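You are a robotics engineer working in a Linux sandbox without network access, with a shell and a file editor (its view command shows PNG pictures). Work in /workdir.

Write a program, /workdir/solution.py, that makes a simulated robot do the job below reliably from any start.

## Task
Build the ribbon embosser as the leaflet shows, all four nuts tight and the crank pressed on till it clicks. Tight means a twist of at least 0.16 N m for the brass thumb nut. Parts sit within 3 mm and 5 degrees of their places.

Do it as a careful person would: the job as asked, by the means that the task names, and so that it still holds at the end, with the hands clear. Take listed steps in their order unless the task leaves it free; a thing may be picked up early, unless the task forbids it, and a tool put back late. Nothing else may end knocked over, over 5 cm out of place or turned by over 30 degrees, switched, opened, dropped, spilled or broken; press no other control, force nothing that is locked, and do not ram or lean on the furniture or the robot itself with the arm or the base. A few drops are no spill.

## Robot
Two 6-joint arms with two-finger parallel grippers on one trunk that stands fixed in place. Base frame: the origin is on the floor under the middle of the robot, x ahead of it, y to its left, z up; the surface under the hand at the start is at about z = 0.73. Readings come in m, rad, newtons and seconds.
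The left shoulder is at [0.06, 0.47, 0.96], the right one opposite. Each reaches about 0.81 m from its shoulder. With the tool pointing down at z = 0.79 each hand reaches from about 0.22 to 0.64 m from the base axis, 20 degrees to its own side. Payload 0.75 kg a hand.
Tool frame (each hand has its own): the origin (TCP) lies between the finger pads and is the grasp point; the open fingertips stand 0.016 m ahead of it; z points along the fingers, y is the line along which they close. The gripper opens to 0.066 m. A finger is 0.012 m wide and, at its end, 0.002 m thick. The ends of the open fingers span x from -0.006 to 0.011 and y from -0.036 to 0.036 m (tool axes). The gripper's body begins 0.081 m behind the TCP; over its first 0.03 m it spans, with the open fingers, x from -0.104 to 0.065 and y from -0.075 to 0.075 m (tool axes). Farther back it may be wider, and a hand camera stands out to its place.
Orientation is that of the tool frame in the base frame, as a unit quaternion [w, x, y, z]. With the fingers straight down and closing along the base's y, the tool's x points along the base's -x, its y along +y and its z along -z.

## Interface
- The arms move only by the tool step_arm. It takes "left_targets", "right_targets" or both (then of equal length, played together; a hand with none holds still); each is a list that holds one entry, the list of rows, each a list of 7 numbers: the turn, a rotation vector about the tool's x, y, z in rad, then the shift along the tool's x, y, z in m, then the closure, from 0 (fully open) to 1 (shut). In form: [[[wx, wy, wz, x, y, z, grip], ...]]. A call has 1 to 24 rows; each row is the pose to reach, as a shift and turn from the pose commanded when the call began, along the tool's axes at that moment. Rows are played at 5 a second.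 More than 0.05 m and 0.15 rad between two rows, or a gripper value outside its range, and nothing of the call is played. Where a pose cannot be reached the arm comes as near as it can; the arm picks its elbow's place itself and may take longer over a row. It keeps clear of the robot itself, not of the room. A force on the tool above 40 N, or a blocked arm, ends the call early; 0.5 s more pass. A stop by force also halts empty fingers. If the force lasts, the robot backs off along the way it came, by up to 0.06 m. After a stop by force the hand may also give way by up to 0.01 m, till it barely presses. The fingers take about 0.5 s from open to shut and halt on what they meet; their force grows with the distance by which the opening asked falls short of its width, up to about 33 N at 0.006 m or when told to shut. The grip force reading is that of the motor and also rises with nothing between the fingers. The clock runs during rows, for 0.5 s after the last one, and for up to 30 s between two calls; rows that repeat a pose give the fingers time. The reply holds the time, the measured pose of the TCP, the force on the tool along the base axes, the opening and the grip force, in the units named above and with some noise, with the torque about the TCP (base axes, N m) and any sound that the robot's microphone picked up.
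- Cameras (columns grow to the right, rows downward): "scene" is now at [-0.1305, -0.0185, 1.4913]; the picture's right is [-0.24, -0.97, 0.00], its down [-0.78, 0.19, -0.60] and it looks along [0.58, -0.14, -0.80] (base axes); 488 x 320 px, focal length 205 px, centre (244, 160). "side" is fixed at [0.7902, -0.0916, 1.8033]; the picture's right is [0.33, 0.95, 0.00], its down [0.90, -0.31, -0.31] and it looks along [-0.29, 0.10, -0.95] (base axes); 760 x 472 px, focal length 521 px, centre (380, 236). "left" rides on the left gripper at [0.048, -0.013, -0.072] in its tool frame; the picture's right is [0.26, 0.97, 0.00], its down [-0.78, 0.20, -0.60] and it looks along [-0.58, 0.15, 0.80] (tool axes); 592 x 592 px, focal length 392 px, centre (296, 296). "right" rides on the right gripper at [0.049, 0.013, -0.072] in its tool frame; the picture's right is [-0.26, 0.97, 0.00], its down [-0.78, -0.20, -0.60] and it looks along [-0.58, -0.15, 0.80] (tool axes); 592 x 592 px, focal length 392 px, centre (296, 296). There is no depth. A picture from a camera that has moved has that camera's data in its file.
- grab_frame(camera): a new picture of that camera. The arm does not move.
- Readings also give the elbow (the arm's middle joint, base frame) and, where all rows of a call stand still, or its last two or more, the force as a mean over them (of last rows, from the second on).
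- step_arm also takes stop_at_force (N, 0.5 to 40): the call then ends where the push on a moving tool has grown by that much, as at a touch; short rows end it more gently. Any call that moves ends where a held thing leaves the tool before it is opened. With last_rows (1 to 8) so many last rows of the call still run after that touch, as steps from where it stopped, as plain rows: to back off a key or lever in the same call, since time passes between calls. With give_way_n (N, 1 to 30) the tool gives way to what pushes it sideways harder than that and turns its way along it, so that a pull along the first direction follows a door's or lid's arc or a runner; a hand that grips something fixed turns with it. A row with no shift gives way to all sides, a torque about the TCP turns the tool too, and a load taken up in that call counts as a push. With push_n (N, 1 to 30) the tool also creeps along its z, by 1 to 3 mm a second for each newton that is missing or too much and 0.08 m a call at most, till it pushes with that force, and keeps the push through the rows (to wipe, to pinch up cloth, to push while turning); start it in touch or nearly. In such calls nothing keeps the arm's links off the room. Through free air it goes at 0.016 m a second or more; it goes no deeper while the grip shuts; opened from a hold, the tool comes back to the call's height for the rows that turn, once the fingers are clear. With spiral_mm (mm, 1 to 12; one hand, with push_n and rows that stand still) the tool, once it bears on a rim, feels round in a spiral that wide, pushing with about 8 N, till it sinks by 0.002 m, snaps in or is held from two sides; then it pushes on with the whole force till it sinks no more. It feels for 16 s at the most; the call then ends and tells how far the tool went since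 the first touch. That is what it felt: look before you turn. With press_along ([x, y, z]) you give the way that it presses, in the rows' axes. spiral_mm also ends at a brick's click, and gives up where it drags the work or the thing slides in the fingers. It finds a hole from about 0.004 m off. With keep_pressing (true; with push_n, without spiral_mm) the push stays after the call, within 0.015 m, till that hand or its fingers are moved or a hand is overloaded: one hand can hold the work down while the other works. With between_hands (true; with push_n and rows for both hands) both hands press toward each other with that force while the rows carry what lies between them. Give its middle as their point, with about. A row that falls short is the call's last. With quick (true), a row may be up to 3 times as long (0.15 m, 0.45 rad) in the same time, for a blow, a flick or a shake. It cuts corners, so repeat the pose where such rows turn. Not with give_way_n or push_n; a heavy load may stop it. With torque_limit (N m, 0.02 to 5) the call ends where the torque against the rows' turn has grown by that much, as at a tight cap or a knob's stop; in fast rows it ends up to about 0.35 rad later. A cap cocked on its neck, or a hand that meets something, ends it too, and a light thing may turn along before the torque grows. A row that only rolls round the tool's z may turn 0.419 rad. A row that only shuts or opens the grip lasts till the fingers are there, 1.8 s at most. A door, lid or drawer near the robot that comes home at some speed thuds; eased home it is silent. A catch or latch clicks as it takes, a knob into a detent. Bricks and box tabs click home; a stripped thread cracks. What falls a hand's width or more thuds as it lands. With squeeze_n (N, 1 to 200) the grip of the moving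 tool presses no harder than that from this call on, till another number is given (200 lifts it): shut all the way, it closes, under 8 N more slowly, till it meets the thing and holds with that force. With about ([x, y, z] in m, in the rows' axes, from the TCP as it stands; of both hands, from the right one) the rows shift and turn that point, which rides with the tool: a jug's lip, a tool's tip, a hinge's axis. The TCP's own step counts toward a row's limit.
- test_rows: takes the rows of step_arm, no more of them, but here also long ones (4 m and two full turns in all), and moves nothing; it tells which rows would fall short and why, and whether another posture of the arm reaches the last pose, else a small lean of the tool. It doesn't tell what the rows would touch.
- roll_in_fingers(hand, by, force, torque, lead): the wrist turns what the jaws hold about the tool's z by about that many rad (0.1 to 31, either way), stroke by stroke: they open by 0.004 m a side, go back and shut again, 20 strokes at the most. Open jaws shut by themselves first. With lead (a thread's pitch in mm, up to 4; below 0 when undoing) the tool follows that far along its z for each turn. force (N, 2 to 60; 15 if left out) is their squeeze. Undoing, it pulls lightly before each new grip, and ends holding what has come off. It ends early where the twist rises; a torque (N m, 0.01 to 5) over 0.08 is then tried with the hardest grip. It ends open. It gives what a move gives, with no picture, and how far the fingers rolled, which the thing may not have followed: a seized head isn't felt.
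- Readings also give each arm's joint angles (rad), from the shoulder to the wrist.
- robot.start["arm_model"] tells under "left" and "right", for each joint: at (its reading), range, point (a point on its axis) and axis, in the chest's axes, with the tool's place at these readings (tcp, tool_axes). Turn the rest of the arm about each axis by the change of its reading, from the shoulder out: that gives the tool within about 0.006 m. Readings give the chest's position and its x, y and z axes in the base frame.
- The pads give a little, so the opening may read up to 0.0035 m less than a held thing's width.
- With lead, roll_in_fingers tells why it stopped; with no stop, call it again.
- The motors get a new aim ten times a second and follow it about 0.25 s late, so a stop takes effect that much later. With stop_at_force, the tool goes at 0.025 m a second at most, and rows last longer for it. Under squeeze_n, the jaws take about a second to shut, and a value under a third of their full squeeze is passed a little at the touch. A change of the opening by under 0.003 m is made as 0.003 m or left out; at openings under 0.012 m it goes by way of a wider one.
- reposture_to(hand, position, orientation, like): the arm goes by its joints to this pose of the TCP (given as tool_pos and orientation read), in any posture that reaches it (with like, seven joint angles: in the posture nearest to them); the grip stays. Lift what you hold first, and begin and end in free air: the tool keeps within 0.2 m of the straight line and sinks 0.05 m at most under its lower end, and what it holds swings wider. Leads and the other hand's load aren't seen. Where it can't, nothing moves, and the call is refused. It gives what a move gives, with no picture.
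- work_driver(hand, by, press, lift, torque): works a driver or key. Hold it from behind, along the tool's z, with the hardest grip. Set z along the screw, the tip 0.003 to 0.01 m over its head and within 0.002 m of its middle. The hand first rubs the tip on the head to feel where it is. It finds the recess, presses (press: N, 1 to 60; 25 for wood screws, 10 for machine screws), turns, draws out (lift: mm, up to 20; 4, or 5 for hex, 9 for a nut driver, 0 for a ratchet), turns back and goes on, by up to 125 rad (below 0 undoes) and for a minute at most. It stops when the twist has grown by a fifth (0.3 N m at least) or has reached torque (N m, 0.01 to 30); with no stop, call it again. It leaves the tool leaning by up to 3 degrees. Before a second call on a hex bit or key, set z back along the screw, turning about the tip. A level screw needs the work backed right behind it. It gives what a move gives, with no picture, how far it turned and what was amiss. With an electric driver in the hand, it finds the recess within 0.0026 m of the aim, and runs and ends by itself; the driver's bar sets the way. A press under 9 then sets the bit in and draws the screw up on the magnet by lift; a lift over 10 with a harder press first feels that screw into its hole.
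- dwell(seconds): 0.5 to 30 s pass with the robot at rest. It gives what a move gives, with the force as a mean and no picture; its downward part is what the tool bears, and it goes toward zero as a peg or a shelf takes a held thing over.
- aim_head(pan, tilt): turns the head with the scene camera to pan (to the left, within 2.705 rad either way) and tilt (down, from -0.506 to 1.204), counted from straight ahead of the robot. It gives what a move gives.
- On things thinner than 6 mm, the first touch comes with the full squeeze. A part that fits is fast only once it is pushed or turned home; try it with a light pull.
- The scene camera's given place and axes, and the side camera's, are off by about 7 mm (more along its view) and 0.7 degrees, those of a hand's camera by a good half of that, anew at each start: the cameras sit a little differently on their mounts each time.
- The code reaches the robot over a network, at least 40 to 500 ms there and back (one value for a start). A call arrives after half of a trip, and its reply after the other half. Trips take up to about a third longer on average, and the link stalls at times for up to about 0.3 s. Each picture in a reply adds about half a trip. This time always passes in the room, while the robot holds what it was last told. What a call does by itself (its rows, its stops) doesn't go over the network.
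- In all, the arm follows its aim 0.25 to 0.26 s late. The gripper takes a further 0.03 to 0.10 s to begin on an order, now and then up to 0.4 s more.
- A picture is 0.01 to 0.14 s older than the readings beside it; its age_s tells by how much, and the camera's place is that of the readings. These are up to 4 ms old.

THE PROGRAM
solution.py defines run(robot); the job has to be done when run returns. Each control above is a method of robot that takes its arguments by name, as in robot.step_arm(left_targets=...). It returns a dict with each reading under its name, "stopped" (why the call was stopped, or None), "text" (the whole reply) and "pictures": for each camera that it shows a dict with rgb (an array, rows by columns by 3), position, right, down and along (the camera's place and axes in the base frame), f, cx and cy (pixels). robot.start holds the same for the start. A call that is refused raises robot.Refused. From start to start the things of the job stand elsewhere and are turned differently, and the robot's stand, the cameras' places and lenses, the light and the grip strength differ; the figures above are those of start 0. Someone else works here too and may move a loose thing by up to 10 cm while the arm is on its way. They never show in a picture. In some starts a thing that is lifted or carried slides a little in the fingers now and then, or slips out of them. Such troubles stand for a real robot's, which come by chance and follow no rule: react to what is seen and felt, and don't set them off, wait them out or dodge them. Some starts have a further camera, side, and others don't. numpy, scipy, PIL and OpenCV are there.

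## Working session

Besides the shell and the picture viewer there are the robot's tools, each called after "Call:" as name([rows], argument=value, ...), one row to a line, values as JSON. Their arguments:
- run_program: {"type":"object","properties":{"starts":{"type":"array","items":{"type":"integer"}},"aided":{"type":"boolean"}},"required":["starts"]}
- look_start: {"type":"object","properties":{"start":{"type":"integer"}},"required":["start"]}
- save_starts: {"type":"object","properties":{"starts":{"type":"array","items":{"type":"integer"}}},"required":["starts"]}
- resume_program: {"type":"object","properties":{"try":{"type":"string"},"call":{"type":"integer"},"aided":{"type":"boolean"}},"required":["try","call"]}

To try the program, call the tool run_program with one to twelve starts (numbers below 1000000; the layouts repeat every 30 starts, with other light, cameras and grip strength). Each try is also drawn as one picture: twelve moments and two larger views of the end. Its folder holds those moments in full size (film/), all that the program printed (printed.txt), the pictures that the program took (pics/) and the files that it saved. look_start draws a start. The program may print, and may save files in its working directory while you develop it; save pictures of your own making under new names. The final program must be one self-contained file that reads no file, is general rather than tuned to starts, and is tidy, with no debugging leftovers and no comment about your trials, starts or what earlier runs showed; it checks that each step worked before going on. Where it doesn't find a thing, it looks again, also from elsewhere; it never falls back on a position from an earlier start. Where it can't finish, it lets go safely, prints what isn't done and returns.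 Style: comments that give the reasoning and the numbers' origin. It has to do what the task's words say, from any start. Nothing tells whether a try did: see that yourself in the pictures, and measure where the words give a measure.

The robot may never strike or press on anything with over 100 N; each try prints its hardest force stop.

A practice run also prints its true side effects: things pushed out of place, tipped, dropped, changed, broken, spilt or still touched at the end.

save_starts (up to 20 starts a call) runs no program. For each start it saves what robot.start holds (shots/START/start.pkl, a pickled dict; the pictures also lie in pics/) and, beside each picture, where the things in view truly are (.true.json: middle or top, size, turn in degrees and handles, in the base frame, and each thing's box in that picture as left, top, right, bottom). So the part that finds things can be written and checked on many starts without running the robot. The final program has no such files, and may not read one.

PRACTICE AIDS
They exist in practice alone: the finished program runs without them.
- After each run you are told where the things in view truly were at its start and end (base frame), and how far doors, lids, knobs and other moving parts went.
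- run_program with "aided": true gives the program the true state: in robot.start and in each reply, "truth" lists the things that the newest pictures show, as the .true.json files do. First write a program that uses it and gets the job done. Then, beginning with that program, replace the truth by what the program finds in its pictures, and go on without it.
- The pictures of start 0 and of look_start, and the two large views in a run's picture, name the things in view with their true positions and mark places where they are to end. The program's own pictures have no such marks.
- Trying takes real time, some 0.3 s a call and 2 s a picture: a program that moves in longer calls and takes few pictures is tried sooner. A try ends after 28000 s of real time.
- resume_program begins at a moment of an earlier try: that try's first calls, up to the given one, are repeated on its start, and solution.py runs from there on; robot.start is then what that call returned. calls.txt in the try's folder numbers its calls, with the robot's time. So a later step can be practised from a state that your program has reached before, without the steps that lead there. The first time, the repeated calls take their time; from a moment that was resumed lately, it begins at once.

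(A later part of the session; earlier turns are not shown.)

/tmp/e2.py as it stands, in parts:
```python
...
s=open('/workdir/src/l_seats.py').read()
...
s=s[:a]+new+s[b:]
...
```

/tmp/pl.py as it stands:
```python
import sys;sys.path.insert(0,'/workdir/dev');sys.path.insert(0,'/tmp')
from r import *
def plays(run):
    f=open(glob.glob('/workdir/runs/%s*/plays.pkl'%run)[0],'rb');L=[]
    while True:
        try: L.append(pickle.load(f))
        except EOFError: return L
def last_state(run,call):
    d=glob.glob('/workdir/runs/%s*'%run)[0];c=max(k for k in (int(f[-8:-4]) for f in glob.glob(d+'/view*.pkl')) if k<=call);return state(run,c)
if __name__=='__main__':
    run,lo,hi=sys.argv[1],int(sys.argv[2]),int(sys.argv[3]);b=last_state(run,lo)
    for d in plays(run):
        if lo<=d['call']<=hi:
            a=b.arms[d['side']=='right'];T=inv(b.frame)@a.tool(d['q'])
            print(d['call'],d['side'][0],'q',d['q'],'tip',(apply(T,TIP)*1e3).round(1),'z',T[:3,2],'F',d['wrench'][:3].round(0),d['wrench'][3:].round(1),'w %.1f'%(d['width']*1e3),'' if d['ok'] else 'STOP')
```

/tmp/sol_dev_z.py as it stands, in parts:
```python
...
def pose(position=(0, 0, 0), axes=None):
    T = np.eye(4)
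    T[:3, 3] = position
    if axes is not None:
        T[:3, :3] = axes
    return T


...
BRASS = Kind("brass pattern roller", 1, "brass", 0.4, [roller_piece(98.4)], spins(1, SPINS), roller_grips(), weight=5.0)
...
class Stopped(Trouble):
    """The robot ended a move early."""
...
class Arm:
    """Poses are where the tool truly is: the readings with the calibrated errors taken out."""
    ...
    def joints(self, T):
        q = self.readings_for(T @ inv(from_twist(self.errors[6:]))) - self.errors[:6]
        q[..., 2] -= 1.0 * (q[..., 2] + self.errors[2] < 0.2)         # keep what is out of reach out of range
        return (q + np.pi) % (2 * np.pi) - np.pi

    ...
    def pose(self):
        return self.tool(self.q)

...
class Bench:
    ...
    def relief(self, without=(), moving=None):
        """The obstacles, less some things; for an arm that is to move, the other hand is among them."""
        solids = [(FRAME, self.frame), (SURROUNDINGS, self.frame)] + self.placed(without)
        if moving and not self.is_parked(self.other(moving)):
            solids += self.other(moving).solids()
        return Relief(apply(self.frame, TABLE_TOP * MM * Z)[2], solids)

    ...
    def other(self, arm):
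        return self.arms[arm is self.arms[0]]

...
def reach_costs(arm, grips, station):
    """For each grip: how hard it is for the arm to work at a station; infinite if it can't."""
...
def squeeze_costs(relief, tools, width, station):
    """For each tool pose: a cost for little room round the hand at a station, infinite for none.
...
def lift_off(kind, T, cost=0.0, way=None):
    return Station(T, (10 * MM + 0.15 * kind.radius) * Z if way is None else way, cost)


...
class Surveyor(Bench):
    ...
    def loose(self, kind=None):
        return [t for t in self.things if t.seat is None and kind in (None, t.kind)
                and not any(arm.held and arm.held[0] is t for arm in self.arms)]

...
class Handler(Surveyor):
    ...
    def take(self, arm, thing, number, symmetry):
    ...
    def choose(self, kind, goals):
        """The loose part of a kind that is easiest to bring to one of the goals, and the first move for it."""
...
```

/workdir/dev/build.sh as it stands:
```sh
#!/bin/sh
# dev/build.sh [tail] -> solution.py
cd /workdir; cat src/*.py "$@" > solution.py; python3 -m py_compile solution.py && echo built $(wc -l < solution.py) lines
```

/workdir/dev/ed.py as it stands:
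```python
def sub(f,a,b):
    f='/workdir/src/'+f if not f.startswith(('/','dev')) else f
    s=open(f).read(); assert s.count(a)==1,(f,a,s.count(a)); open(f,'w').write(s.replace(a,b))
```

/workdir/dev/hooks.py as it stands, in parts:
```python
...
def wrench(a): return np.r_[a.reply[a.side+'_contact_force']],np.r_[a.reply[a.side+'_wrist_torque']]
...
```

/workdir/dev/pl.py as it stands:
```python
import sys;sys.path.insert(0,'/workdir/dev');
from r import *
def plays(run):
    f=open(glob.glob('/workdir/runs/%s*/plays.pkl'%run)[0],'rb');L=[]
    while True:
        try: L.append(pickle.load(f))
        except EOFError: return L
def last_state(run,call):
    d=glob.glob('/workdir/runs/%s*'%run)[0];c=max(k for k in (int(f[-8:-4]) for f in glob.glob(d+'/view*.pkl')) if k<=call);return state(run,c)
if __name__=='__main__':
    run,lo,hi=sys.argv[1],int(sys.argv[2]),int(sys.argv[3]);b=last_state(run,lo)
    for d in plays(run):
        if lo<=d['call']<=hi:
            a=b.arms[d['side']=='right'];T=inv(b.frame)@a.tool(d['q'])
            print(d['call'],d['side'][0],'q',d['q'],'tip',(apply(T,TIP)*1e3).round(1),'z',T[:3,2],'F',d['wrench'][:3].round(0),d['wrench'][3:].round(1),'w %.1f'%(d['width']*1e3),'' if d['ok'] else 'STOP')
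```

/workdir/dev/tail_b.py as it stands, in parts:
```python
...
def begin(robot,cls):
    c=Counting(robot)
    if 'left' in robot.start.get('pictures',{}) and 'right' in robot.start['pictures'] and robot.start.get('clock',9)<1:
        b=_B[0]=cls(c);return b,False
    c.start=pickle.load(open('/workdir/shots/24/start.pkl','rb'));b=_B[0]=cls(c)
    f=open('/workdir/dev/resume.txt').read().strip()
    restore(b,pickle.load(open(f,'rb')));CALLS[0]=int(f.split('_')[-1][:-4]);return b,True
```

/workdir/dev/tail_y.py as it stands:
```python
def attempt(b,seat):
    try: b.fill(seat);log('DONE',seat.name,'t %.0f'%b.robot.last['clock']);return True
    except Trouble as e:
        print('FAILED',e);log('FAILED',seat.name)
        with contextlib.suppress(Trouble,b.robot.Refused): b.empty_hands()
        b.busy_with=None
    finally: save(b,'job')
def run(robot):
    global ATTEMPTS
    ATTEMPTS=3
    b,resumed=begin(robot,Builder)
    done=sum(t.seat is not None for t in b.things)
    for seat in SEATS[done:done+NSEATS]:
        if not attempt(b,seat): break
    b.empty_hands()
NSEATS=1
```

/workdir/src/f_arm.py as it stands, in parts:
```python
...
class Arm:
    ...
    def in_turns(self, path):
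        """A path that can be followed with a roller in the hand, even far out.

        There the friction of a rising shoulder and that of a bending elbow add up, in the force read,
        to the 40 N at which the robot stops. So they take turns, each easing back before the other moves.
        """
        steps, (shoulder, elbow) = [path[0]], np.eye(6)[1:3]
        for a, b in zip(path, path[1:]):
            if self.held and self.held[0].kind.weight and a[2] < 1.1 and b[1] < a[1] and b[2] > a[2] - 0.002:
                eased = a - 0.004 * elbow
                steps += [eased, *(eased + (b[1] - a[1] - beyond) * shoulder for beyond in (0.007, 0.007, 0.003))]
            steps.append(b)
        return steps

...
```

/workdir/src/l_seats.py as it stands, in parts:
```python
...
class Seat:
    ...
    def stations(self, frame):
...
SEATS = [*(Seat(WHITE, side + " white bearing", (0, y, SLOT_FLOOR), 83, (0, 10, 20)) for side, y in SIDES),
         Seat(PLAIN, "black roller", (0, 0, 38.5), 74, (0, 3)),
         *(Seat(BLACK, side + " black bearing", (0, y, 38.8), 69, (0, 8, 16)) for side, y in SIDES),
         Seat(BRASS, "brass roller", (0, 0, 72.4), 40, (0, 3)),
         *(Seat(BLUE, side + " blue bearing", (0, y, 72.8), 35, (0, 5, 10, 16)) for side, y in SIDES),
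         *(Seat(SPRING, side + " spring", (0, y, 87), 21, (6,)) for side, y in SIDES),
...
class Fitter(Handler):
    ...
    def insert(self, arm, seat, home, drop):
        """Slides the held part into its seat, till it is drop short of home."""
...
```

```bash
cd /workdir; export OMP_NUM_THREADS=1; python3 dev/pl.py 035 263 320; grep -v "find" runs/035*/log.txt | cut -c1-220 | head -40; python3 dev/pl.py 034_start357 262 330 | grep -B1 STOP
```

```text
261 PLAN brass pattern roller [ 79.03 210.61  14.09] left grip 17 [-185.51    7.92   16.13]
269   grip width 33.3 force 33.3 miss [ 0.63  0.86 -0.42] lean 36
270   TEXT step_arm stopped in row 7 (left hand): the force on the tool passed its limit at 40 N (the readings are from after the stop); the commanded pose is now the measured one ['stopped in row 7 (left hand): the forc
270 TROUBLE the left arm: stopped in row 7 (left hand): the force on the tool passed its limit at 40 N (the readings are from after the stop); the commanded pose is now the measured one
271   grip width 33.3 force 33.0 miss [-2.85  7.03  2.27] lean 38
279 MAT [ 556.09 -148.73  738.75] False
284 SURVEY 19 [('brass p', 80, 209, 15, 8)]
284 PLAN brass pattern roller [ 80.44 208.7   14.67] left grip 17 [-185.51    7.92   16.13]
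291   grip width 33.3 force 33.2 miss [0.21 0.62 0.64] lean 37
292   TEXT step_arm stopped in row 24 (left hand): the force on the tool passed its limit at 40 N (the readings are from after the stop); the commanded pose is now the measured one ['stopped in row 24 (left hand): the fo
292 TROUBLE the left arm: stopped in row 24 (left hand): the force on the tool passed its limit at 40 N (the readings are from after the stop); the commanded pose is now the measured one
293   grip width 33.3 force 33.2 miss [-3.12  6.25  2.55] lean 38
301 MAT [ 556.09 -148.73  738.75] False
306 SURVEY 19 [('brass p', 79, 207, 14, 9)]
306 PLAN brass pattern roller [ 78.95 207.1   14.39] left grip 16 [-154.49   47.92   16.13]
313   grip width 33.3 force 32.7 miss [-0.46 -0.57  0.01] lean 37
314   TEXT step_arm stopped in row 7 (left hand): the force on the tool passed its limit at 40 N (the readings are from after the stop); the commanded pose is now the measured one ['stopped in row 7 (left hand): the forc
314 TROUBLE the left arm: stopped in row 7 (left hand): the force on the tool passed its limit at 40 N (the readings are from after the stop); the commanded pose is now the measured one
314 TROUBLE the brass roller can't be fitted
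314 FAILED brass roller
315   grip width 33.3 force 32.6 miss [ 3.56 -4.33  2.18] lean 38
316   TEXT step_arm stopped in row 6 (left hand): the force on the tool passed its limit at 40 N (the readings are from after the stop); the commanded pose is now the measured one ['stopped in row 6 (left hand): the forc
316 TROUBLE the left arm: stopped in row 6 (left hand): the force on the tool passed its limit at 40 N (the readings are from after the stop); the commanded pose is now the measured one
316 SAVED job 316
317   grip width 33.3 force 33.0 miss [ 4.07 -5.72  2.27] lean 41
318   TEXT step_arm stopped in row 5 (left hand): the force on the tool passed its limit at 40 N (the readings are from after the stop); the commanded pose is now the measured one ['stopped in row 5 (left hand): the forc
318 TROUBLE the left arm: stopped in row 5 (left hand): the force on the tool passed its limit at 40 N (the readings are from after the stop); the commanded pose is now the measured one
269 l q [-0.52  1.14  0.8  -0.43  0.64 -1.74] tip [ 80.1 226.6  12.6] z [ 0.33 -0.49 -0.81] F [-16.   9.   4.] [-0.2 -0.3  0.2] w 33.3 
270 l q [-0.52  1.13  0.8  -0.43  0.65 -1.74] tip [ 79.8 227.5  13.1] z [ 0.33 -0.49 -0.81] F [-3.  2.  0.] [ 0.1  0.1 -0. ] w 33.3 STOP
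--
293 l q [-0.54  1.15  0.75 -0.39  0.67  1.36] tip [ 80.  223.5  13.7] z [ 0.33 -0.49 -0.8 ] F [-18.  10.   5.] [-0.3 -0.2  0.1] w 33.3 
294 l q [-0.54  1.15  0.76 -0.4   0.66  1.36] tip [ 79.2 223.7  13.6] z [ 0.33 -0.5  -0.8 ] F [13. -8. -1.] [ 0.3  0.2 -0.1] w 33.3 STOP
--
317 l q [-0.56  1.21  0.66 -0.37  0.69 -1.82] tip [ 81.3 205.4  12.3] z [ 0.33 -0.49 -0.81] F [-19.  12.   5.] [-0.3 -0.2  0.1] w 33.3 
318 l q [-0.56  1.21  0.66 -0.37  0.7  -1.82] tip [ 80.7 205.6  12.3] z [ 0.33 -0.49 -0.81] F [15. -9. -0.] [ 0.4  0.2 -0.1] w 33.3 STOPTraceback (most recent call last):
  File "/workdir/dev/pl.py", line 11, in <module>
    run,lo,hi=sys.argv[1],int(sys.argv[2]),int(sys.argv[3]);b=last_state(run,lo)
                                                              ~~~~~~~~~~^^^^^^^^
  File "/workdir/dev/pl.py", line 9, in last_state
    d=glob.glob('/workdir/runs/%s*'%run)[0];c=max(k for k in (int(f[-8:-4]) for f in glob.glob(d+'/view*.pkl')) if k<=call);return state(run,c)
                                              ~~~^^^^^^^^^^^^^^^^^^^^^^^^^^^^^^^^^^^^^^^^^^^^^^^^^^^^^^^^^^^^^^^^^^^^^^^^^^
ValueError: max() iterable argument is empty
```

```bash
cd /workdir; export OMP_NUM_THREADS=1; python3 dev/pl.py 035 270 320;  python3 dev/pl.py 034_start357 262 395 | grep -B1 -A2 STOP | tail -30; cat runs/035*/calls.txt | sed -n 262,275p | cut -c1-250
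```

```text
270 l q [-0.52  1.14  0.79 -0.44  0.63 -1.73] tip [ 84.1 224.6  17.1] z [ 0.35 -0.5  -0.79] F [ 5. -3. -2.] [ 0.3  0.2 -0.1] w 33.3 STOP
271 l q [-0.52  1.14  0.78 -0.43  0.62 -1.74] tip [ 89.5 223.4  23.2] z [ 0.36 -0.5  -0.78] F [  2.  -2. -11.] [-0.  -0.2  0.1] w 33.3 
272 l q [-0.53  1.14  0.8  -0.44  0.63 -1.73] tip [ 82.8 224.7  15.8] z [ 0.34 -0.5  -0.8 ] F [ 4. -3. -8.] [ 0.1 -0.3  0.1] w 33.3 
273 l q [-0.52  1.13  0.79 -0.44  0.64 -1.74] tip [ 84.6 222.9  21. ] z [ 0.35 -0.5  -0.79] F [ 8. -5. -5.] [ 0.1 -0.1 -0. ] w 54.4 
274 l q [-0.5   0.9   1.07 -0.51  0.57 -1.64] tip [ 70.7 249.9  77.2] z [ 0.37 -0.51 -0.77] F [ 18. -11.  -7.] [ 0.2  0.2 -0.2] w 54.4 
275 l q [-0.5   0.88  1.08 -0.51  0.56 -1.65] tip [ 74.5 249.3  89.4] z [ 0.39 -0.52 -0.76] F [13. -7. -6.] [ 0.   0.3 -0.1] w 54.4 
277 l q [-0.05 -0.35  2.03  0.02  1.44 -0.06] tip [-245.   610.7  273.8] z [-0.  0. -1.] F [ 9. -1.  2.] [-0.1 -0.3  0.1] w 54.4 
278 r q [0.29 0.25 1.75 0.9  0.86 0.58] tip [-64.5 -55.7 217.7] z [ 0.21  0.67 -0.71] F [-8. -3.  0.] [-0.1  0.1  0.2] w 65.6 
280 r q [ 0.04 -0.35  2.03  0.01  1.47  0.01] tip [-249.5 -310.2  275. ] z [-0. -0. -1.] F [7. 0. 1.] [ 0.2 -0.2 -0.1] w 65.6 
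281 l q [-0.41  0.82  0.79 -0.54  1.26 -0.75] tip [ 26.8 277.9 194.8] z [ 0.04 -0.56 -0.82] F [-16.   7.  -1.] [ 0.2  0.1 -0.2] w 65.9 
283 l q [-0.62  0.89  0.67 -0.31  1.1  -1.7 ] tip [ 15.  186.3 184.4] z [ 0.19 -0.48 -0.85] F [-14.  10.  -1.] [ 0.1  0.2 -0.1] w 65.9 
285 l q [-0.49  0.93  1.07 -0.49  0.59 -1.64] tip [ 63.2 255.4  53. ] z [ 0.33 -0.49 -0.81] F [ 3. -1.  2.] [ 0.2  0.2 -0.2] w 40.0 
287 l q [-0.51  1.04  0.93 -0.47  0.61 -1.69] tip [ 73.1 235.7  33.6] z [ 0.33 -0.5  -0.8 ] F [-16.   9.   3.] [-0.2 -0.2  0.2] w 40.0 
289 l q [-0.52  1.1   0.86 -0.45  0.61 -1.71] tip [ 77.9 229.   21.1] z [ 0.34 -0.5  -0.8 ] F [-17.   9.   4.] [-0.1 -0.2  0.1] w 40.0 
290 l q [-0.53  1.14  0.8  -0.44  0.63 -1.73] tip [ 81.  225.1  13. ] z [ 0.34 -0.5  -0.8 ] F [-17.  10.   4.] [-0.1 -0.2  0.1] w 40.0 
291 l q [-0.52  1.14  0.8  -0.44  0.63 -1.72] tip [ 81.2 224.9  13.2] z [ 0.34 -0.5  -0.8 ] F [-18.  10.   5.] [ 0.1 -0.2  0. ] w 33.3 
292 l q [-0.52  1.13  0.79 -0.44  0.65 -1.71] tip [ 82.6 224.   20.4] z [ 0.34 -0.5  -0.8 ] F [-1. -0. -1.] [-0.1 -0.2  0.2] w 33.3 STOP
293 l q [-0.52  1.13  0.78 -0.44  0.63 -1.71] tip [ 87.  222.6  26.6] z [ 0.35 -0.51 -0.79] F [  3.  -2. -12.] [-0.  -0.2  0.1] w 33.3 
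294 l q [-0.52  1.13  0.8  -0.44  0.61 -1.72] tip [ 87.2 223.7  21.4] z [ 0.36 -0.5  -0.78] F [ 5. -3. -6.] [-0.  -0.1  0. ] w 33.3 
295 l q [-0.53  1.13  0.8  -0.44  0.61 -1.72] tip [ 87.1 223.   22. ] z [ 0.36 -0.5  -0.78] F [ 17. -10.  -8.] [ 0.   0.3 -0.1] w 54.4 
296 l q [-0.5   0.89  1.09 -0.52  0.55 -1.62] tip [ 71.  248.5  79. ] z [ 0.38 -0.52 -0.77] F [ 18. -10.  -6.] [ 0.2  0.2 -0.2] w 54.4 
297 l q [-0.5   0.87  1.09 -0.53  0.54 -1.62] tip [ 73.6 247.8  91.4] z [ 0.4  -0.52 -0.75] F [ 8. -4. -7.] [-0.  0.  0.] w 54.4 
299 l q [-0.05 -0.36  2.03  0.01  1.44 -0.05] tip [-246.9  608.7  274.7] z [ 0.   -0.01 -1.  ] F [ 8. -1.  2.] [-0.1 -0.2  0. ] w 54.4 
300 r q [0.28 0.26 1.75 0.91 0.86 0.57] tip [-63.7 -56.2 218.1] z [ 0.21  0.67 -0.71] F [-8. -3. -0.] [-0.1  0.1  0.2] w 65.6 
302 r q [ 0.04 -0.35  2.03  0.01  1.47  0.02] tip [-251.2 -308.9  274.7] z [-0. -0. -1.] F [8. 0. 3.] [ 0.1 -0.1  0. ] w 65.6 
303 l q [-0.44  0.74  0.93 -0.51  1.1  -1.1 ] tip [ 26.  270.  193.6] z [ 0.12 -0.55 -0.82] F [-14.   7.  -1.] [ 0.2  0.1 -0.2] w 65.9 
305 l q [-0.57  0.88  0.63 -0.35  1.35 -1.43] tip [ -9.7 221.1 188.8] z [ 0.02 -0.42 -0.91] F [-19.  12.  -4.] [-0.2 -0.2  0.1] w 65.9 
307 l q [-0.51  0.94  1.04 -0.46  0.61  1.45] tip [ 62.2 251.7  53.4] z [ 0.33 -0.5  -0.8 ] F [-7.  3.  3.] [ 0.  -0.2  0.1] w 40.0 
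309 l q [-0.52  1.05  0.9  -0.44  0.63  1.42] tip [ 73.7 237.   33.9] z [ 0.34 -0.5  -0.8 ] F [-16.   9.   3.] [-0.2 -0.2  0.1] w 40.0 
311 l q [-0.53  1.11  0.82 -0.42  0.65  1.4 ] tip [ 76.3 226.6  21. ] z [ 0.33 -0.5  -0.8 ] F [-17.  10.   3.] [-0.2 -0.2  0.1] w 40.0 
312 l q [-0.54  1.16  0.74 -0.4   0.67  1.37] tip [ 81.1 222.7  13.3] z [ 0.33 -0.5  -0.8 ] F [-18.  10.   4.] [-0.2 -0.2  0.1] w 40.0 
313 l q [-0.54  1.16  0.74 -0.4   0.67  1.36] tip [ 80.7 222.2  13.1] z [ 0.34 -0.5  -0.8 ] F [-17.  10.   4.] [-0.3 -0.2  0.1] w 33.3 
314 l q [-0.54  1.16  0.72 -0.39  0.67  1.36] tip [ 85.3 220.2  18.9] z [ 0.35 -0.5  -0.79] F [ 3. -3. -2.] [-0.1 -0.2  0.1] w 33.3 STOP
315 l q [-0.54  1.16  0.72 -0.39  0.66  1.36] tip [ 87.9 218.2  24.2] z [ 0.36 -0.51 -0.78] F [  5.  -3. -11.] [ 0.2 -0.  -0. ] w 33.3 
316 l q [-0.54  1.16  0.69 -0.39  0.66  1.36] tip [ 93.7 214.4  36.2] z [ 0.38 -0.52 -0.77] F [ 4. -2. -2.] [ 0.   0.2 -0. ] w 33.3 STOP
317 l q [-0.54  1.16  0.68 -0.4   0.66  1.36] tip [ 97.3 212.1  42.6] z [ 0.39 -0.53 -0.75] F [  4.  -2. -11.] [ 0.2 -0.1  0. ] w 33.3 
318 l q [-0.54  1.15  0.66 -0.41  0.65  1.37] tip [102.3 209.1  52.1] z [ 0.41 -0.54 -0.74] F [ 6. -3. -3.] [0.  0.1 0. ] w 33.3 STOP
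270 l q [-0.52  1.13  0.8  -0.43  0.65 -1.74] tip [ 79.8 227.5  13.1] z [ 0.33 -0.49 -0.81] F [-3.  2.  0.] [ 0.1  0.1 -0. ] w 33.3 STOP
271 l q [-0.52  1.13  0.8  -0.43  0.64 -1.75] tip [ 82.9 225.6  17.7] z [ 0.34 -0.5  -0.8 ] F [  3.  -1. -10.] [ 0.2 -0.  -0. ] w 33.3 
272 l q [-0.52  1.13  0.8  -0.43  0.63 -1.74] tip [ 84.  224.7  18. ] z [ 0.35 -0.5  -0.79] F [ 26. -14. -14.] [ 0.3  0.2 -0.1] w 33.3 
--
293 l q [-0.54  1.15  0.75 -0.39  0.67  1.36] tip [ 80.  223.5  13.7] z [ 0.33 -0.49 -0.8 ] F [-18.  10.   5.] [-0.3 -0.2  0.1] w 33.3 
294 l q [-0.54  1.15  0.76 -0.4   0.66  1.36] tip [ 79.2 223.7  13.6] z [ 0.33 -0.5  -0.8 ] F [13. -8. -1.] [ 0.3  0.2 -0.1] w 33.3 STOP
295 l q [-0.54  1.15  0.76 -0.41  0.66  1.37] tip [ 81.5 221.8  17.1] z [ 0.34 -0.5  -0.79] F [ 17. -10. -13.] [ 0.2  0.2 -0.1] w 33.3 
296 l q [-0.54  1.14  0.74 -0.39  0.66  1.35] tip [ 86.9 219.9  27.2] z [ 0.36 -0.51 -0.78] F [-10.   5.  -4.] [-0.1 -0.2  0.1] w 33.3 
--
317 l q [-0.56  1.21  0.66 -0.37  0.69 -1.82] tip [ 81.3 205.4  12.3] z [ 0.33 -0.49 -0.81] F [-19.  12.   5.] [-0.3 -0.2  0.1] w 33.3 
318 l q [-0.56  1.21  0.66 -0.37  0.7  -1.82] tip [ 80.7 205.6  12.3] z [ 0.33 -0.49 -0.81] F [15. -9. -0.] [ 0.4  0.2 -0.1] w 33.3 STOP
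319 l q [-0.56  1.2   0.66 -0.37  0.68 -1.82] tip [ 83.2 204.8  16.1] z [ 0.34 -0.49 -0.8 ] F [  5.  -2. -12.] [-0.   0.1  0. ] w 33.3 
320 l q [-0.56  1.2   0.66 -0.37  0.69 -1.81] tip [ 83.3 204.1  16.5] z [ 0.34 -0.5  -0.8 ] F [-1.  0. -7.] [-0.  -0.3  0.1] w 33.3 
--
339 l q [-0.53  1.16  0.75 -0.43  0.65 -1.75] tip [ 82.1 217.9  12.8] z [ 0.34 -0.5  -0.8 ] F [-2.  2.  4.] [ 0.3  0.2 -0.1] w 33.3 
340 l q [-0.53  1.16  0.76 -0.43  0.65 -1.75] tip [ 81.8 218.   12.7] z [ 0.34 -0.5  -0.8 ] F [15. -8.  0.] [ 0.3  0.2 -0.2] w 33.3 STOP
341 l q [-0.53  1.16  0.76 -0.43  0.63 -1.75] tip [ 85.  216.7  16.6] z [ 0.35 -0.51 -0.79] F [ 18. -10. -14.] [ 0.2  0.2 -0.2] w 33.3 
342 l q [-0.53  1.15  0.74 -0.43  0.64 -1.76] tip [ 87.5 214.4  25. ] z [ 0.36 -0.51 -0.78] F [-8.  6. -5.] [-0.1 -0.2  0.2] w 33.3 
--
361 l q [-0.52  1.21  0.67 -0.45  0.72 -1.69] tip [ 83.3 215.3  11.4] z [ 0.3  -0.52 -0.8 ] F [-12.   6.   6.] [ 0.2 -0.1  0.1] w 33.3 
362 l q [-0.52  1.2   0.68 -0.45  0.71 -1.68] tip [ 82.4 215.6  11.7] z [ 0.3  -0.52 -0.8 ] F [17. -8. -2.] [ 0.4  0.2 -0.1] w 33.3 STOP
363 l q [-0.52  1.2   0.67 -0.45  0.7  -1.68] tip [ 87.1 213.8  18.5] z [ 0.32 -0.53 -0.79] F [ 27. -15. -13.] [ 0.3  0.2 -0.2] w 33.3 
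364 l q [-0.53  1.2   0.67 -0.45  0.71 -1.69] tip [ 86.2 213.2  19.4] z [ 0.32 -0.52 -0.79] F [-11.   7.  -4.] [-0.  -0.2  0.2] w 33.3 
--
383 l q [-0.54  1.2   0.68 -0.41  0.71 -1.76] tip [ 82.  213.9  13.3] z [ 0.32 -0.5  -0.81] F [-5.  4.  4.] [ 0.3  0.1 -0.1] w 33.3 
384 l q [-0.54  1.19  0.68 -0.4   0.72 -1.77] tip [ 81.1 214.5  13.6] z [ 0.31 -0.5  -0.81] F [11. -6. -1.] [ 0.1  0.3 -0.2] w 33.3 STOP
385 l q [-0.54  1.19  0.67 -0.4   0.71 -1.77] tip [ 85.6 212.1  20.8] z [ 0.33 -0.51 -0.8 ] F [ 31. -18. -15.] [ 0.3  0.2 -0.1] w 33.3 
386 l q [-0.54  1.19  0.68 -0.41  0.69 -1.76] tip [ 85.6 212.3  18.8] z [ 0.33 -0.5  -0.8 ] F [ 7. -4. -2.] [ 0.2  0.1 -0.1] w 33.3 STOP
387 l q [-0.54  1.19  0.65 -0.4   0.7  -1.78] tip [ 92.7 208.1  33.8] z [ 0.36 -0.52 -0.78] F [ 6. -3. -9.] [0.1 0.  0. ] w 33.3 
388 l q [-0.54  1.19  0.66 -0.41  0.71 -1.76] tip [ 87.3 209.2  26.6] z [ 0.33 -0.51 -0.79] F [-3.  1. -5.] [-0.1 -0.2  0.1] w 33.3 
262 583.1 s step_arm
263 588.5 s step_arm
264 588.8 s grab_frame
265 590.8 s step_arm
266 591.1 s grab_frame
267 592.5 s step_arm
268 594.3 s step_arm
269 595.6 s step_arm
270 597.9 s step_arm
271 599.0 s step_arm
272 602.4 s step_arm
273 603.8 s step_arm
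274 606.5 s step_arm
275 608.1 s step_arm
```

```bash
cd /workdir; export OMP_NUM_THREADS=1; python3 - <<'EOF'
import sys;sys.path.insert(0,'dev')
from ed import sub
sub('f_arm.py','''        to the 40 N at which the robot stops. So they take turns, each easing back before the other moves.
        """
        steps, (shoulder, elbow) = [path[0]], np.eye(6)[1:3]
        for a, b in zip(path, path[1:]):
            if self.held and self.held[0].kind.weight and a[2] < 1.1 and b[1] < a[1] and b[2] > a[2] - 0.002:
                eased = a - 0.004 * elbow
                steps += [eased, *(eased + (b[1] - a[1] - beyond) * shoulder for beyond in (0.007, 0.007, 0.003))]
''','''        to the 40 N at which the robot stops. So they take turns, and the idle one strains the same way as the other.
        """
        steps, both = [path[0]], np.array([0, 0.004, 0.004, 0, 0, 0])
        for a, b in zip(path, path[1:]):
            if self.held and self.held[0].kind.weight and a[2] < 1.1 and b[1] < a[1] and b[2] > a[2] - 0.002:
                raised = np.r_[a[0], b[1], a[2:]]
                steps += [a - both, raised - both, raised - both, raised]
''')
EOF
dev/build.sh dev/hooks.py dev/tail_b.py dev/tail_y.py
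```

```text
built 2536 lines
```

Call:
resume_program(try="034_start357", call=261)

```text
start 357: the program ran to its end; ended at 866 s after 90 calls; force stops 3, the hardest at 40 N; side effects: none; picture: runs/036_start357/film.png
truly, at the start (base frame, m): white lower bearing middle [0.578, 0.168, 0.746], turned 66.0 degrees; black middle bearing middle [0.35, 0.087, 0.756], turned 110.0 degrees; blue upper bearing middle [0.44, -0.319, 0.752], turned -73.0 degrees; red buffer spring middle [0.504, 0.055, 0.749], turned 40.0 degrees; bridge bar middle [0.461, -0.071, 0.744], turned 4.0 degrees; feed table middle [0.672, -0.529, 0.748], turned -178.0 degrees; white lower bearing middle [0.497, 0.143, 0.746], turned -122.0 degrees; black middle bearing middle [0.389, -0.127, 0.756], turned 103.0 degrees; blue upper bearing middle [0.442, 0.122, 0.752], turned -139.0 degrees; red buffer spring middle [0.493, -0.439, 0.749], turned 8.0 degrees; bridge bar middle [0.383, -0.024, 0.744], turned -45.0 degrees; feed table middle [0.657, -0.383, 0.764], turned 7.0 degrees; black plain roller middle [0.551, 0.062, 0.756], turned 0.0 degrees; brass pattern roller middle [0.636, 0.051, 0.756], turned 0.0 degrees; brass thumb nut middle [0.353, -0.273, 0.745], turned -176.0 degrees; brass thumb nut middle [0.352, -0.378, 0.745], turned 169.0 degrees
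truly, at the end (base frame, m): blue upper bearing middle [0.44, -0.319, 0.752], turned -73.0 degrees; red buffer spring middle [0.504, 0.055, 0.749], turned 40.0 degrees; bridge bar middle [0.461, -0.071, 0.744], turned 4.0 degrees; feed table middle [0.672, -0.529, 0.748], turned -178.0 degrees; black middle bearing middle [0.558, -0.088, 0.796], turned 90.0 degrees; blue upper bearing middle [0.386, 0.122, 0.752], turned -133.0 degrees; red buffer spring middle [0.493, -0.439, 0.749], turned 8.0 degrees; bridge bar middle [0.383, -0.024, 0.744], turned -45.0 degrees; feed table middle [0.657, -0.383, 0.764], turned 6.0 degrees; black plain roller middle [0.558, -0.15, 0.778], turned 0.0 degrees; brass pattern roller middle [0.637, 0.04, 0.756], turned -2.0 degrees; brass thumb nut middle [0.353, -0.273, 0.745], turned -176.0 degrees; brass thumb nut middle [0.352, -0.378, 0.745], turned 169.0 degrees; brass thumb nut middle [0.511, -0.294, 0.745], turned 150.0 degrees; brass thumb nut middle [0.424, -0.203, 0.745], turned -51.0 degrees; embosser crank middle [0.553, -0.369, 0.75], turned 0.0 degrees
brass roller: the left arm: stopped in row 23 (left hand): the force on the tool passed its limit at 40 N (the readings are from after the stop); the commanded pose is now the measured one
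brass roller: the left arm: stopped in row 16 (left hand): the force on the tool passed its limit at 40 N (the readings are from after the stop); the commanded pose is now the measured one
brass roller: the left arm: stopped in row 16 (left hand): the force on the tool passed its limit at 40 N (the readings are from after the stop); the commanded pose is now the measured one
FAILED the brass roller can't be fitted
```

```bash
cd /workdir; export OMP_NUM_THREADS=1; python3 dev/pl.py 036 265 350 | grep -B2 -A1 STOP; cat > dev/tail_z.py <<'EOF'
def run(robot):
    b,resumed=begin(robot,Builder)
    seat=SEATS[5];thing,arm,number,sym,st=b.choose(seat.kind,seat.stations(b.frame))
    old=Arm.play
    def single(s,cs,**k):
        if s.held is None or k: return old(s,cs,**k)
        for c in cs:
            try: old(s,[c]);m=''
            except Stopped: m='STOP'
            F=wrench(s)[0];u=np.array([np.cos(s.q[0]),np.sin(s.q[0]),0])
            print('cmd',(c[1:3]*1e3).round(),'q',(s.q[1:3]*1e3).round(),'lag',((c-s.q)[1:3]*1e3).round(),'Frad %.0f Fz %.0f'%(F@u,F[2]),m)
            if m: raise Stopped('x')
    Arm.play=single
    with contextlib.suppress(Trouble): b.take(arm,thing,number,sym)
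EOF
dev/build.sh dev/hooks.py dev/tail_b.py dev/tail_z.py
```

```text
268 l q [-0.52  1.14  0.8  -0.43  0.65 -1.73] tip [ 79.2 226.6  11.8] z [ 0.33 -0.49 -0.81] F [-16.   9.   5.] [-0.2 -0.2  0.1] w 40.0 
269 l q [-0.52  1.14  0.8  -0.43  0.64 -1.73] tip [ 80.4 227.   12.4] z [ 0.33 -0.49 -0.8 ] F [-15.   7.   4.] [ 0.1 -0.3  0. ] w 33.3 
270 l q [-0.52  1.13  0.79 -0.42  0.66 -1.74] tip [ 81.3 227.1  17. ] z [ 0.33 -0.49 -0.81] F [-3.  1. -2.] [-0.  -0.2  0.2] w 33.3 STOP
271 l q [-0.52  1.13  0.79 -0.42  0.65 -1.74] tip [ 83.4 226.3  19.9] z [ 0.34 -0.49 -0.8 ] F [  7.  -4. -12.] [ 0.2  0.1 -0.1] w 33.3 
--
290 l q [-0.52  1.15  0.78 -0.43  0.65 -1.72] tip [ 81.7 225.5  12.4] z [ 0.33 -0.49 -0.8 ] F [-17.  10.   3.] [-0.1 -0.3  0.1] w 46.1 
291 l q [-0.52  1.15  0.78 -0.43  0.65 -1.72] tip [ 81.8 225.3  12.3] z [ 0.33 -0.5  -0.8 ] F [-18.   9.   6.] [ 0.1 -0.3  0. ] w 33.3 
292 l q [-0.52  1.15  0.78 -0.43  0.65 -1.72] tip [ 82.3 223.8  15.6] z [ 0.33 -0.5  -0.8 ] F [ 1. -0. -2.] [ 0.1  0.  -0. ] w 33.3 STOP
293 l q [-0.52  1.14  0.77 -0.44  0.64 -1.71] tip [ 86.6 221.1  22.9] z [ 0.35 -0.51 -0.79] F [  5.  -2. -10.] [ 0.2  0.1 -0.1] w 33.3 
--
342 l q [-0.54  1.18  0.71 -0.38  0.68  1.34] tip [ 81.4 219.7  10. ] z [ 0.33 -0.49 -0.8 ] F [ 17. -10.  -9.] [-0.1 -0.3  0.1] w 40.0 
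343 l q [-0.54  1.18  0.71 -0.39  0.69  1.36] tip [ 80.8 220.4  10.3] z [ 0.33 -0.49 -0.8 ] F [ 5. -3. -1.] [-0.1 -0.2  0.1] w 33.3 
344 l q [-0.54  1.17  0.7  -0.38  0.69  1.35] tip [ 83.4 219.7  15.5] z [ 0.34 -0.49 -0.8 ] F [ 7. -4. -3.] [ 0.1  0.2 -0. ] w 33.3 STOP
345 l q [-0.54  1.17  0.68 -0.38  0.68  1.34] tip [ 90.8 216.1  28.8] z [ 0.36 -0.51 -0.78] F [-3.  2. -8.] [-0.1 -0.2  0.2] w 33.3 
built 2534 lines
```

Call:
resume_program(try="034_start357", call=261)

```text
start 357: the program ran to its end; ended at 618 s after 30 calls; force stops 1, the hardest at 40 N; side effects: em die is still touched; picture: runs/037_start357/film.png
truly, at the start (base frame, m): white lower bearing middle [0.578, 0.168, 0.746], turned 66.0 degrees; black middle bearing middle [0.35, 0.087, 0.756], turned 110.0 degrees; blue upper bearing middle [0.44, -0.319, 0.752], turned -73.0 degrees; red buffer spring middle [0.504, 0.055, 0.749], turned 40.0 degrees; bridge bar middle [0.461, -0.071, 0.744], turned 4.0 degrees; feed table middle [0.672, -0.529, 0.748], turned -178.0 degrees; white lower bearing middle [0.497, 0.143, 0.746], turned -122.0 degrees; black middle bearing middle [0.389, -0.127, 0.756], turned 103.0 degrees; blue upper bearing middle [0.442, 0.122, 0.752], turned -139.0 degrees; red buffer spring middle [0.493, -0.439, 0.749], turned 8.0 degrees; bridge bar middle [0.383, -0.024, 0.744], turned -45.0 degrees; feed table middle [0.657, -0.383, 0.764], turned 7.0 degrees; black plain roller middle [0.551, 0.062, 0.756], turned 0.0 degrees; brass pattern roller middle [0.636, 0.051, 0.756], turned 0.0 degrees; brass thumb nut middle [0.353, -0.273, 0.745], turned -176.0 degrees; brass thumb nut middle [0.352, -0.378, 0.745], turned 169.0 degrees
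truly, at the end (base frame, m): blue upper bearing middle [0.44, -0.319, 0.752], turned -73.0 degrees; red buffer spring middle [0.504, 0.055, 0.749], turned 40.0 degrees; bridge bar middle [0.461, -0.071, 0.744], turned 4.0 degrees; feed table middle [0.672, -0.529, 0.748], turned -178.0 degrees; black middle bearing middle [0.558, -0.088, 0.796], turned 90.0 degrees; blue upper bearing middle [0.386, 0.122, 0.752], turned -133.0 degrees; red buffer spring middle [0.493, -0.439, 0.749], turned 8.0 degrees; bridge bar middle [0.383, -0.024, 0.744], turned -45.0 degrees; feed table middle [0.657, -0.383, 0.764], turned 6.0 degrees; black plain roller middle [0.558, -0.15, 0.778], turned 0.0 degrees; brass pattern roller middle [0.637, 0.051, 0.764], turned 0.0 degrees; brass thumb nut middle [0.353, -0.273, 0.745], turned -176.0 degrees; brass thumb nut middle [0.352, -0.378, 0.745], turned 169.0 degrees; brass thumb nut middle [0.511, -0.294, 0.745], turned 150.0 degrees; brass thumb nut middle [0.424, -0.203, 0.745], turned -51.0 degrees; embosser crank middle [0.553, -0.369, 0.75], turned 0.0 degrees
cmd [1097.  776.] q [1136.  789.] lag [-39. -13.] Frad 2 Fz -5 
cmd [1081.  774.] q [1138.  782.] lag [-56.  -8.] Frad 19 Fz -11 
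cmd [1075.  774.] q [1135.  784.] lag [-60. -10.] Frad 20 Fz -12 
cmd [1069.  774.] q [1136.  786.] lag [-67. -12.] Frad 7 Fz -14 
cmd [1069.  774.] q [1134.  785.] lag [-65. -11.] Frad 8 Fz -13 
cmd [1085.  784.] q [1136.  781.] lag [-51.   3.] Frad 21 Fz -10 
cmd [1101.  794.] q [1136.  795.] lag [-35.  -1.] Frad 12 Fz -4 
cmd [1101.  799.] q [1134.  805.] lag [-33.  -7.] Frad 16 Fz -5 
cmd [1085.  788.] q [1134.  799.] lag [-49. -11.] Frad -4 Fz -7 
cmd [1069.  778.] q [1132.  800.] lag [-63. -22.] Frad 14 Fz -15 
cmd [1063.  778.] q [1132.  790.] lag [-70. -12.] Frad 11 Fz -15 
cmd [1057.  778.] q [1132.  787.] lag [-75.  -9.] Frad 13 Fz -16 
cmd [1057.  778.] q [1131.  787.] lag [-74.  -9.] Frad 13 Fz -16 
cmd [1073.  788.] q [1129.  795.] lag [-57.  -7.] Frad 29 Fz -14 
cmd [1089.  798.] q [1130.  804.] lag [-42.  -5.] Frad 12 Fz -7 
cmd [1089.  802.] q [1127.  814.] lag [-38. -12.] Frad 27 Fz -8 
cmd [1073.  792.] q [1126.  810.] lag [-53. -19.] Frad 19 Fz -12 
cmd [1057.  781.] q [1124.  799.] lag [-68. -18.] Frad 24 Fz -15 
cmd [1051.  781.] q [1124.  794.] lag [-73. -13.] Frad 14 Fz -14 
cmd [1045.  781.] q [1120.  799.] lag [-75. -18.] Frad 20 Fz -17 
cmd [1045.  781.] q [1122.  794.] lag [-77. -12.] Frad 32 Fz -18 
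cmd [1061.  791.] q [1122.  803.] lag [-61. -12.] Frad -7 Fz -1 STOP
```

```bash
cd /workdir; export OMP_NUM_THREADS=1; cat > /tmp/t8.py <<'EOF'
import sys;sys.path.insert(0,'/workdir/dev')
from pl import *
for run,c in (('034_start357',261),('034_start352',240),('034_start330',240),('031_start313',200)):
  b=last_state(run,c);t=b.loose(BRASS)[0];rel=b.relief([t]);st=lift_off(BRASS,t.pose);k=BRASS;print(run,t.middle)
  for a in b.arms:
    rc=reach_costs(a,k.grips,st);L=[]
    for g,s in zip(*np.nonzero(np.isfinite(rc))):
        tool=st.pose@k.grips[g,s];sq=squeeze_costs(rel,tool[None],k.widths[g],st)[0]
        if np.isfinite(sq): q=a.joints(tool);L.append((q[2],q[1],g,rc[g,s],sq,k.grip_costs[g],*tool[:3,2]))
    for l in sorted(L,reverse=True)[:8]: print(a.side,np.round(l,2))
EOF
python3 /tmp/t8.py
```

```text
034_start357 [0.63 0.06 0.75]
left [ 0.85  1.15 11.    0.46  0.78  1.47  0.29 -0.64 -0.71]
left [ 0.83  1.19  4.    1.71  0.77  1.63  0.25 -0.76 -0.6 ]
left [ 0.83  1.15 10.    0.58  0.47  1.47  0.29 -0.64 -0.71]
left [ 0.79  1.14 17.    0.29  0.47  1.3   0.33 -0.49 -0.81]
left [ 0.77  1.19  9.    1.34  0.79  1.07  0.29 -0.64 -0.71]
left [ 0.75  1.16 16.    0.59  0.12  1.3   0.33 -0.49 -0.81]
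left [ 0.75  1.19  8.    1.62  0.48  1.07  0.29 -0.64 -0.71]
left [ 0.7   1.19 15.    1.5   0.49  0.9   0.33 -0.49 -0.81]
034_start352 [0.64 0.26 0.76]
left [ 1.3   0.87 23.    0.11  0.07  1.13  0.36 -0.35 -0.87]
left [ 1.3   0.9  17.    0.16  0.13  1.3   0.33 -0.5  -0.8 ]
left [ 1.3   0.89 16.    0.23  0.08  1.3   0.33 -0.5  -0.8 ]
left [ 1.3   0.87 22.    0.15  0.03  1.13  0.36 -0.35 -0.87]
left [ 1.28  0.91 15.    0.16  0.13  0.9   0.33 -0.5  -0.8 ]
left [ 1.28  0.88 21.    0.11  0.07  0.73  0.36 -0.35 -0.87]
left [ 1.28  0.9  14.    0.23  0.07  0.9   0.33 -0.5  -0.8 ]
left [ 1.27  0.87 29.    0.07  0.02  0.97  0.38 -0.18 -0.91]
034_start330 [0.64 0.21 0.76]
left [ 1.17  0.96 16.    0.23  0.09  1.3   0.31 -0.51 -0.8 ]
left [ 1.17  0.96 17.    0.16  0.45  1.3   0.31 -0.51 -0.8 ]
left [ 1.16  0.94 23.    0.11  0.09  1.13  0.34 -0.36 -0.87]
left [ 1.16  0.94 22.    0.15  0.04  1.13  0.34 -0.36 -0.87]
left [ 1.15  0.97 14.    0.23  0.1   0.9   0.31 -0.51 -0.8 ]
left [ 1.14  1.   10.    0.32  0.45  1.47  0.26 -0.65 -0.71]
left [ 1.14  0.97 15.    0.16  0.45  0.9   0.31 -0.51 -0.8 ]
left [ 1.13  1.01 11.    0.23  0.5   1.47  0.26 -0.65 -0.71]
031_start313 [0.64 0.16 0.75]
left [ 1.16  0.97 17.    0.16  0.52  1.3   0.34 -0.49 -0.8 ]
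left [ 1.15  1.   10.    0.32  0.51  1.47  0.3  -0.63 -0.71]
left [ 1.14  0.97 16.    0.22  0.46  1.3   0.34 -0.49 -0.8 ]
left [ 1.12  0.99 15.    0.16  0.53  0.9   0.34 -0.49 -0.8 ]
left [ 1.12  1.06  4.    0.42  0.81  1.63  0.26 -0.76 -0.6 ]
left [ 1.12  1.01  8.    0.32  0.53  1.07  0.3  -0.63 -0.71]
left [ 1.12  0.96 23.    0.1   0.45  1.13  0.36 -0.33 -0.87]
left [ 1.1   0.99 14.    0.22  0.48  0.9   0.34 -0.49 -0.8 ]
```

```bash
cd /workdir; export OMP_NUM_THREADS=1; python3 dev/pl.py 034_start352 235 400 | grep -B2 -A1 STOP; grep -h "PLAN brass" runs/034_start352/log.txt runs/031*/log.txt;  for r in 031_start322 031_start327; do python3 dev/pl.py $r 150 500 | grep -B1 STOP; done; cat dev/load2.py | head -30
```

```text
271 l q [-0.38  1.11  0.73  0.1   1.16 -2.  ] tip [ 79.6 215.5   6.9] z [ 0.13  0.   -0.99] F [21. -9. -0.] [-0.1  0.3  0. ] w 33.3 
272 l q [-0.38  1.08  0.71  0.11  1.21 -1.99] tip [ 79.6 216.2  29.5] z [ 0.13  0.   -0.99] F [  8.  -3. -10.] [-0.  -0.2 -0. ] w 33.3 
274 l q [-0.39  1.03  0.69  0.14  1.27 -2.04] tip [ 81.3 212.4  65.3] z [ 0.16  0.03 -0.99] F [-16.   6.  -3.] [ 0.1 -0.2 -0. ] w 33.3 STOP
275 l q [-0.4   1.03  0.71  0.14  1.25 -2.04] tip [ 79.1 209.1  60.2] z [ 0.16  0.03 -0.99] F [-10.   4.  -2.] [-0.1 -0.1 -0. ] w 33.3 STOP
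276 l q [-0.4   1.03  0.7   0.14  1.25 -2.04] tip [ 80.2 208.9  60.9] z [ 0.16  0.03 -0.99] F [  5.  -2. -11.] [-0.1 -0.2  0. ] w 33.3 
261 PLAN brass pattern roller [ 79.27 211.34  14.92] left grip 31 goal 0
290 PLAN brass pattern roller [ 77.68 211.9   15.47] left grip 25 goal 0
251 PLAN brass pattern roller [ 79.08 209.64  15.81] left grip 27 goal 0
230 PLAN brass pattern roller [ 79.78 211.    15.17] left grip 25 goal 0
226 PLAN brass pattern roller [ 79.55 210.05  14.65] left grip 31 goal 0
241 PLAN brass pattern roller [ 79.91 210.45  14.98] left grip 25 goal 0
246 PLAN brass pattern roller [ 77.29 210.61  13.74] left grip 27 goal 1
280 PLAN brass pattern roller [ 79.05 210.16  16.18] left grip 27 goal 0
274 PLAN brass pattern roller [ 78.94 209.98  15.23] left grip 25 goal 0
224 PLAN brass pattern roller [ 78.52 211.05  14.69] left grip 31 goal 0
248 PLAN brass pattern roller [ 77.54 205.07  14.6 ] left grip 25 goal 0
270 PLAN brass pattern roller [ 78.67 199.49  14.77] left grip 31 goal 0
221 PLAN brass pattern roller [ 79.03 210.67  14.48] left grip 31 goal 0
263 PLAN brass pattern roller [ 78.68 210.32  15.13] left grip 17 [-185.51    7.92   16.13]
286 PLAN brass pattern roller [ 78.83 208.73  14.41] left grip 16 [-154.49   47.92   16.13]
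308 PLAN brass pattern roller [ 79.08 203.53  13.67] left grip 17 [-185.51    7.92   16.13]
329 PLAN brass pattern roller [ 78.41 200.98  14.66] left grip 16 [-154.49   47.92   16.13]
235 l q [-0.37  1.1   0.71  0.09  1.22 -1.99] tip [ 78.  213.7  21.2] z [ 0.11 -0.01 -0.99] F [  4.  -2. -12.] [-0.  -0.2  0. ] w 33.4 
237 l q [-0.41  1.1   0.71  0.14  1.21 -2.06] tip [ 75.5 204.2  21.4] z [ 0.13  0.03 -0.99] F [-14.   6.  -2.] [ 0.  -0.2 -0.1] w 33.4 STOP
--
257 l q [-0.33  1.03  0.83 -0.09  1.11 -1.87] tip [ 77.  206.6  26.2] z [ 0.11 -0.17 -0.98] F [ 16.  -6. -11.] [-0.1 -0.2  0. ] w 33.4 
259 l q [-0.37  1.02  0.85 -0.04  1.09 -1.94] tip [ 70.4 192.7  24.1] z [ 0.13 -0.13 -0.98] F [-5.  3. -2.] [-0.  -0.2  0. ] w 33.4 STOP
--
472 r q [ 0.93  1.02  0.74 -0.67  1.03 -2.07] tip [ -4.5 -59.3 109.9] z [ 0.64 -0.   -0.77] F [-12. -17.  27.] [-0.1 -0.7  0.2] w 14.8 
473 r q [ 0.93  1.02  0.74 -0.67  1.03 -2.07] tip [ -5.  -59.1 110.3] z [ 0.64 -0.   -0.77] F [-11. -15.  -1.] [ 0.1 -0.2  0.1] w 14.8 STOP
273 l q [-0.52  1.11  0.83 -0.43  0.67 -1.72] tip [ 73.7 231.2  17.6] z [ 0.31 -0.49 -0.82] F [  9.  -4. -12.] [-0.1 -0.2  0.2] w 33.3 
275 l q [-0.5   1.04  0.96 -0.46  0.66 -1.67] tip [ 58.6 246.7  18.4] z [ 0.28 -0.48 -0.83] F [-2.  1.  0.] [ 0.1 -0.1 -0. ] w 33.3 STOP
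--
295 l q [-0.53  1.14  0.77 -0.39  0.7   1.36] tip [ 75.7 226.5  16. ] z [ 0.31 -0.49 -0.82] F [ 21. -12. -15.] [-0.2 -0.2  0.2] w 33.3 
297 l q [-0.52  1.05  0.93 -0.42  0.66  1.41] tip [ 62.  245.2  18.7] z [ 0.29 -0.47 -0.83] F [-17.  10.   1.] [-0.1 -0.2  0.1] w 33.3 STOP
--
316 l q [-0.53  1.14  0.79 -0.42  0.67 -1.76] tip [ 76.4 224.5  15.3] z [ 0.32 -0.49 -0.81] F [ 20. -11. -16.] [-0.1 -0.3  0.2] w 33.3 
318 l q [-0.52  1.13  0.8  -0.42  0.67 -1.75] tip [ 75.9 228.4  15.6] z [ 0.31 -0.49 -0.82] F [-18.  10.   1.] [-0.1 -0.2  0.1] w 33.3 STOP
--
337 l q [-0.54  1.17  0.72 -0.4   0.68  1.36] tip [ 80.  216.6  12.5] z [ 0.33 -0.5  -0.8 ] F [ 0. -0.  2.] [ 0.3  0.1 -0.1] w 33.3 
338 l q [-0.54  1.16  0.73 -0.38  0.71  1.33] tip [ 76.2 220.5  15.5] z [ 0.31 -0.49 -0.82] F [ 2. -0. -0.] [ 0.   0.1 -0. ] w 33.3 STOP
import sys;sys.path.insert(0,'/workdir/dev')
from pl import *
np.set_printoptions(precision=1,suppress=True,linewidth=200)
for s in (300,302,305,306,313,317,320,322,326,327):
    run='031_start%d'%s;b=last_state(run,100);plans=[]
    for l in open('/workdir/runs/%s/log.txt'%run):
        w=l.split()
        if len(w)>3 and w[1]=='PLAN': plans.append((int(w[0]),' '.join(w[2:4])))
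    P=plays(run)
    for p0,p1,d in zip(P,P[1:],P[2:]):
        name=[n for c,n in plans if c<=d['call']]
        if name and ('brass' in name[-1]) and d['held'] and p1['held'] and not p0['held']:
            a=b.arms[d['side']=='right'];F=lambda q:apply(a.tool(q),TIP)*1e3
            print(s,d['call'],'rise',F(d['q'])-F(p1['q']),'aim',F(d['aim'])-F(p1['q']),'aim-q',(d['aim']-d['q'])*1e3,'cmd-q',(d['command']-d['q'])*1e3,'before',(p1['command']-p1['q'])*1e3,d['push'][1:3],(a.slopes(d['q'])[:,2]/STIFFNESS*1e3)[[1,2,4]])
```

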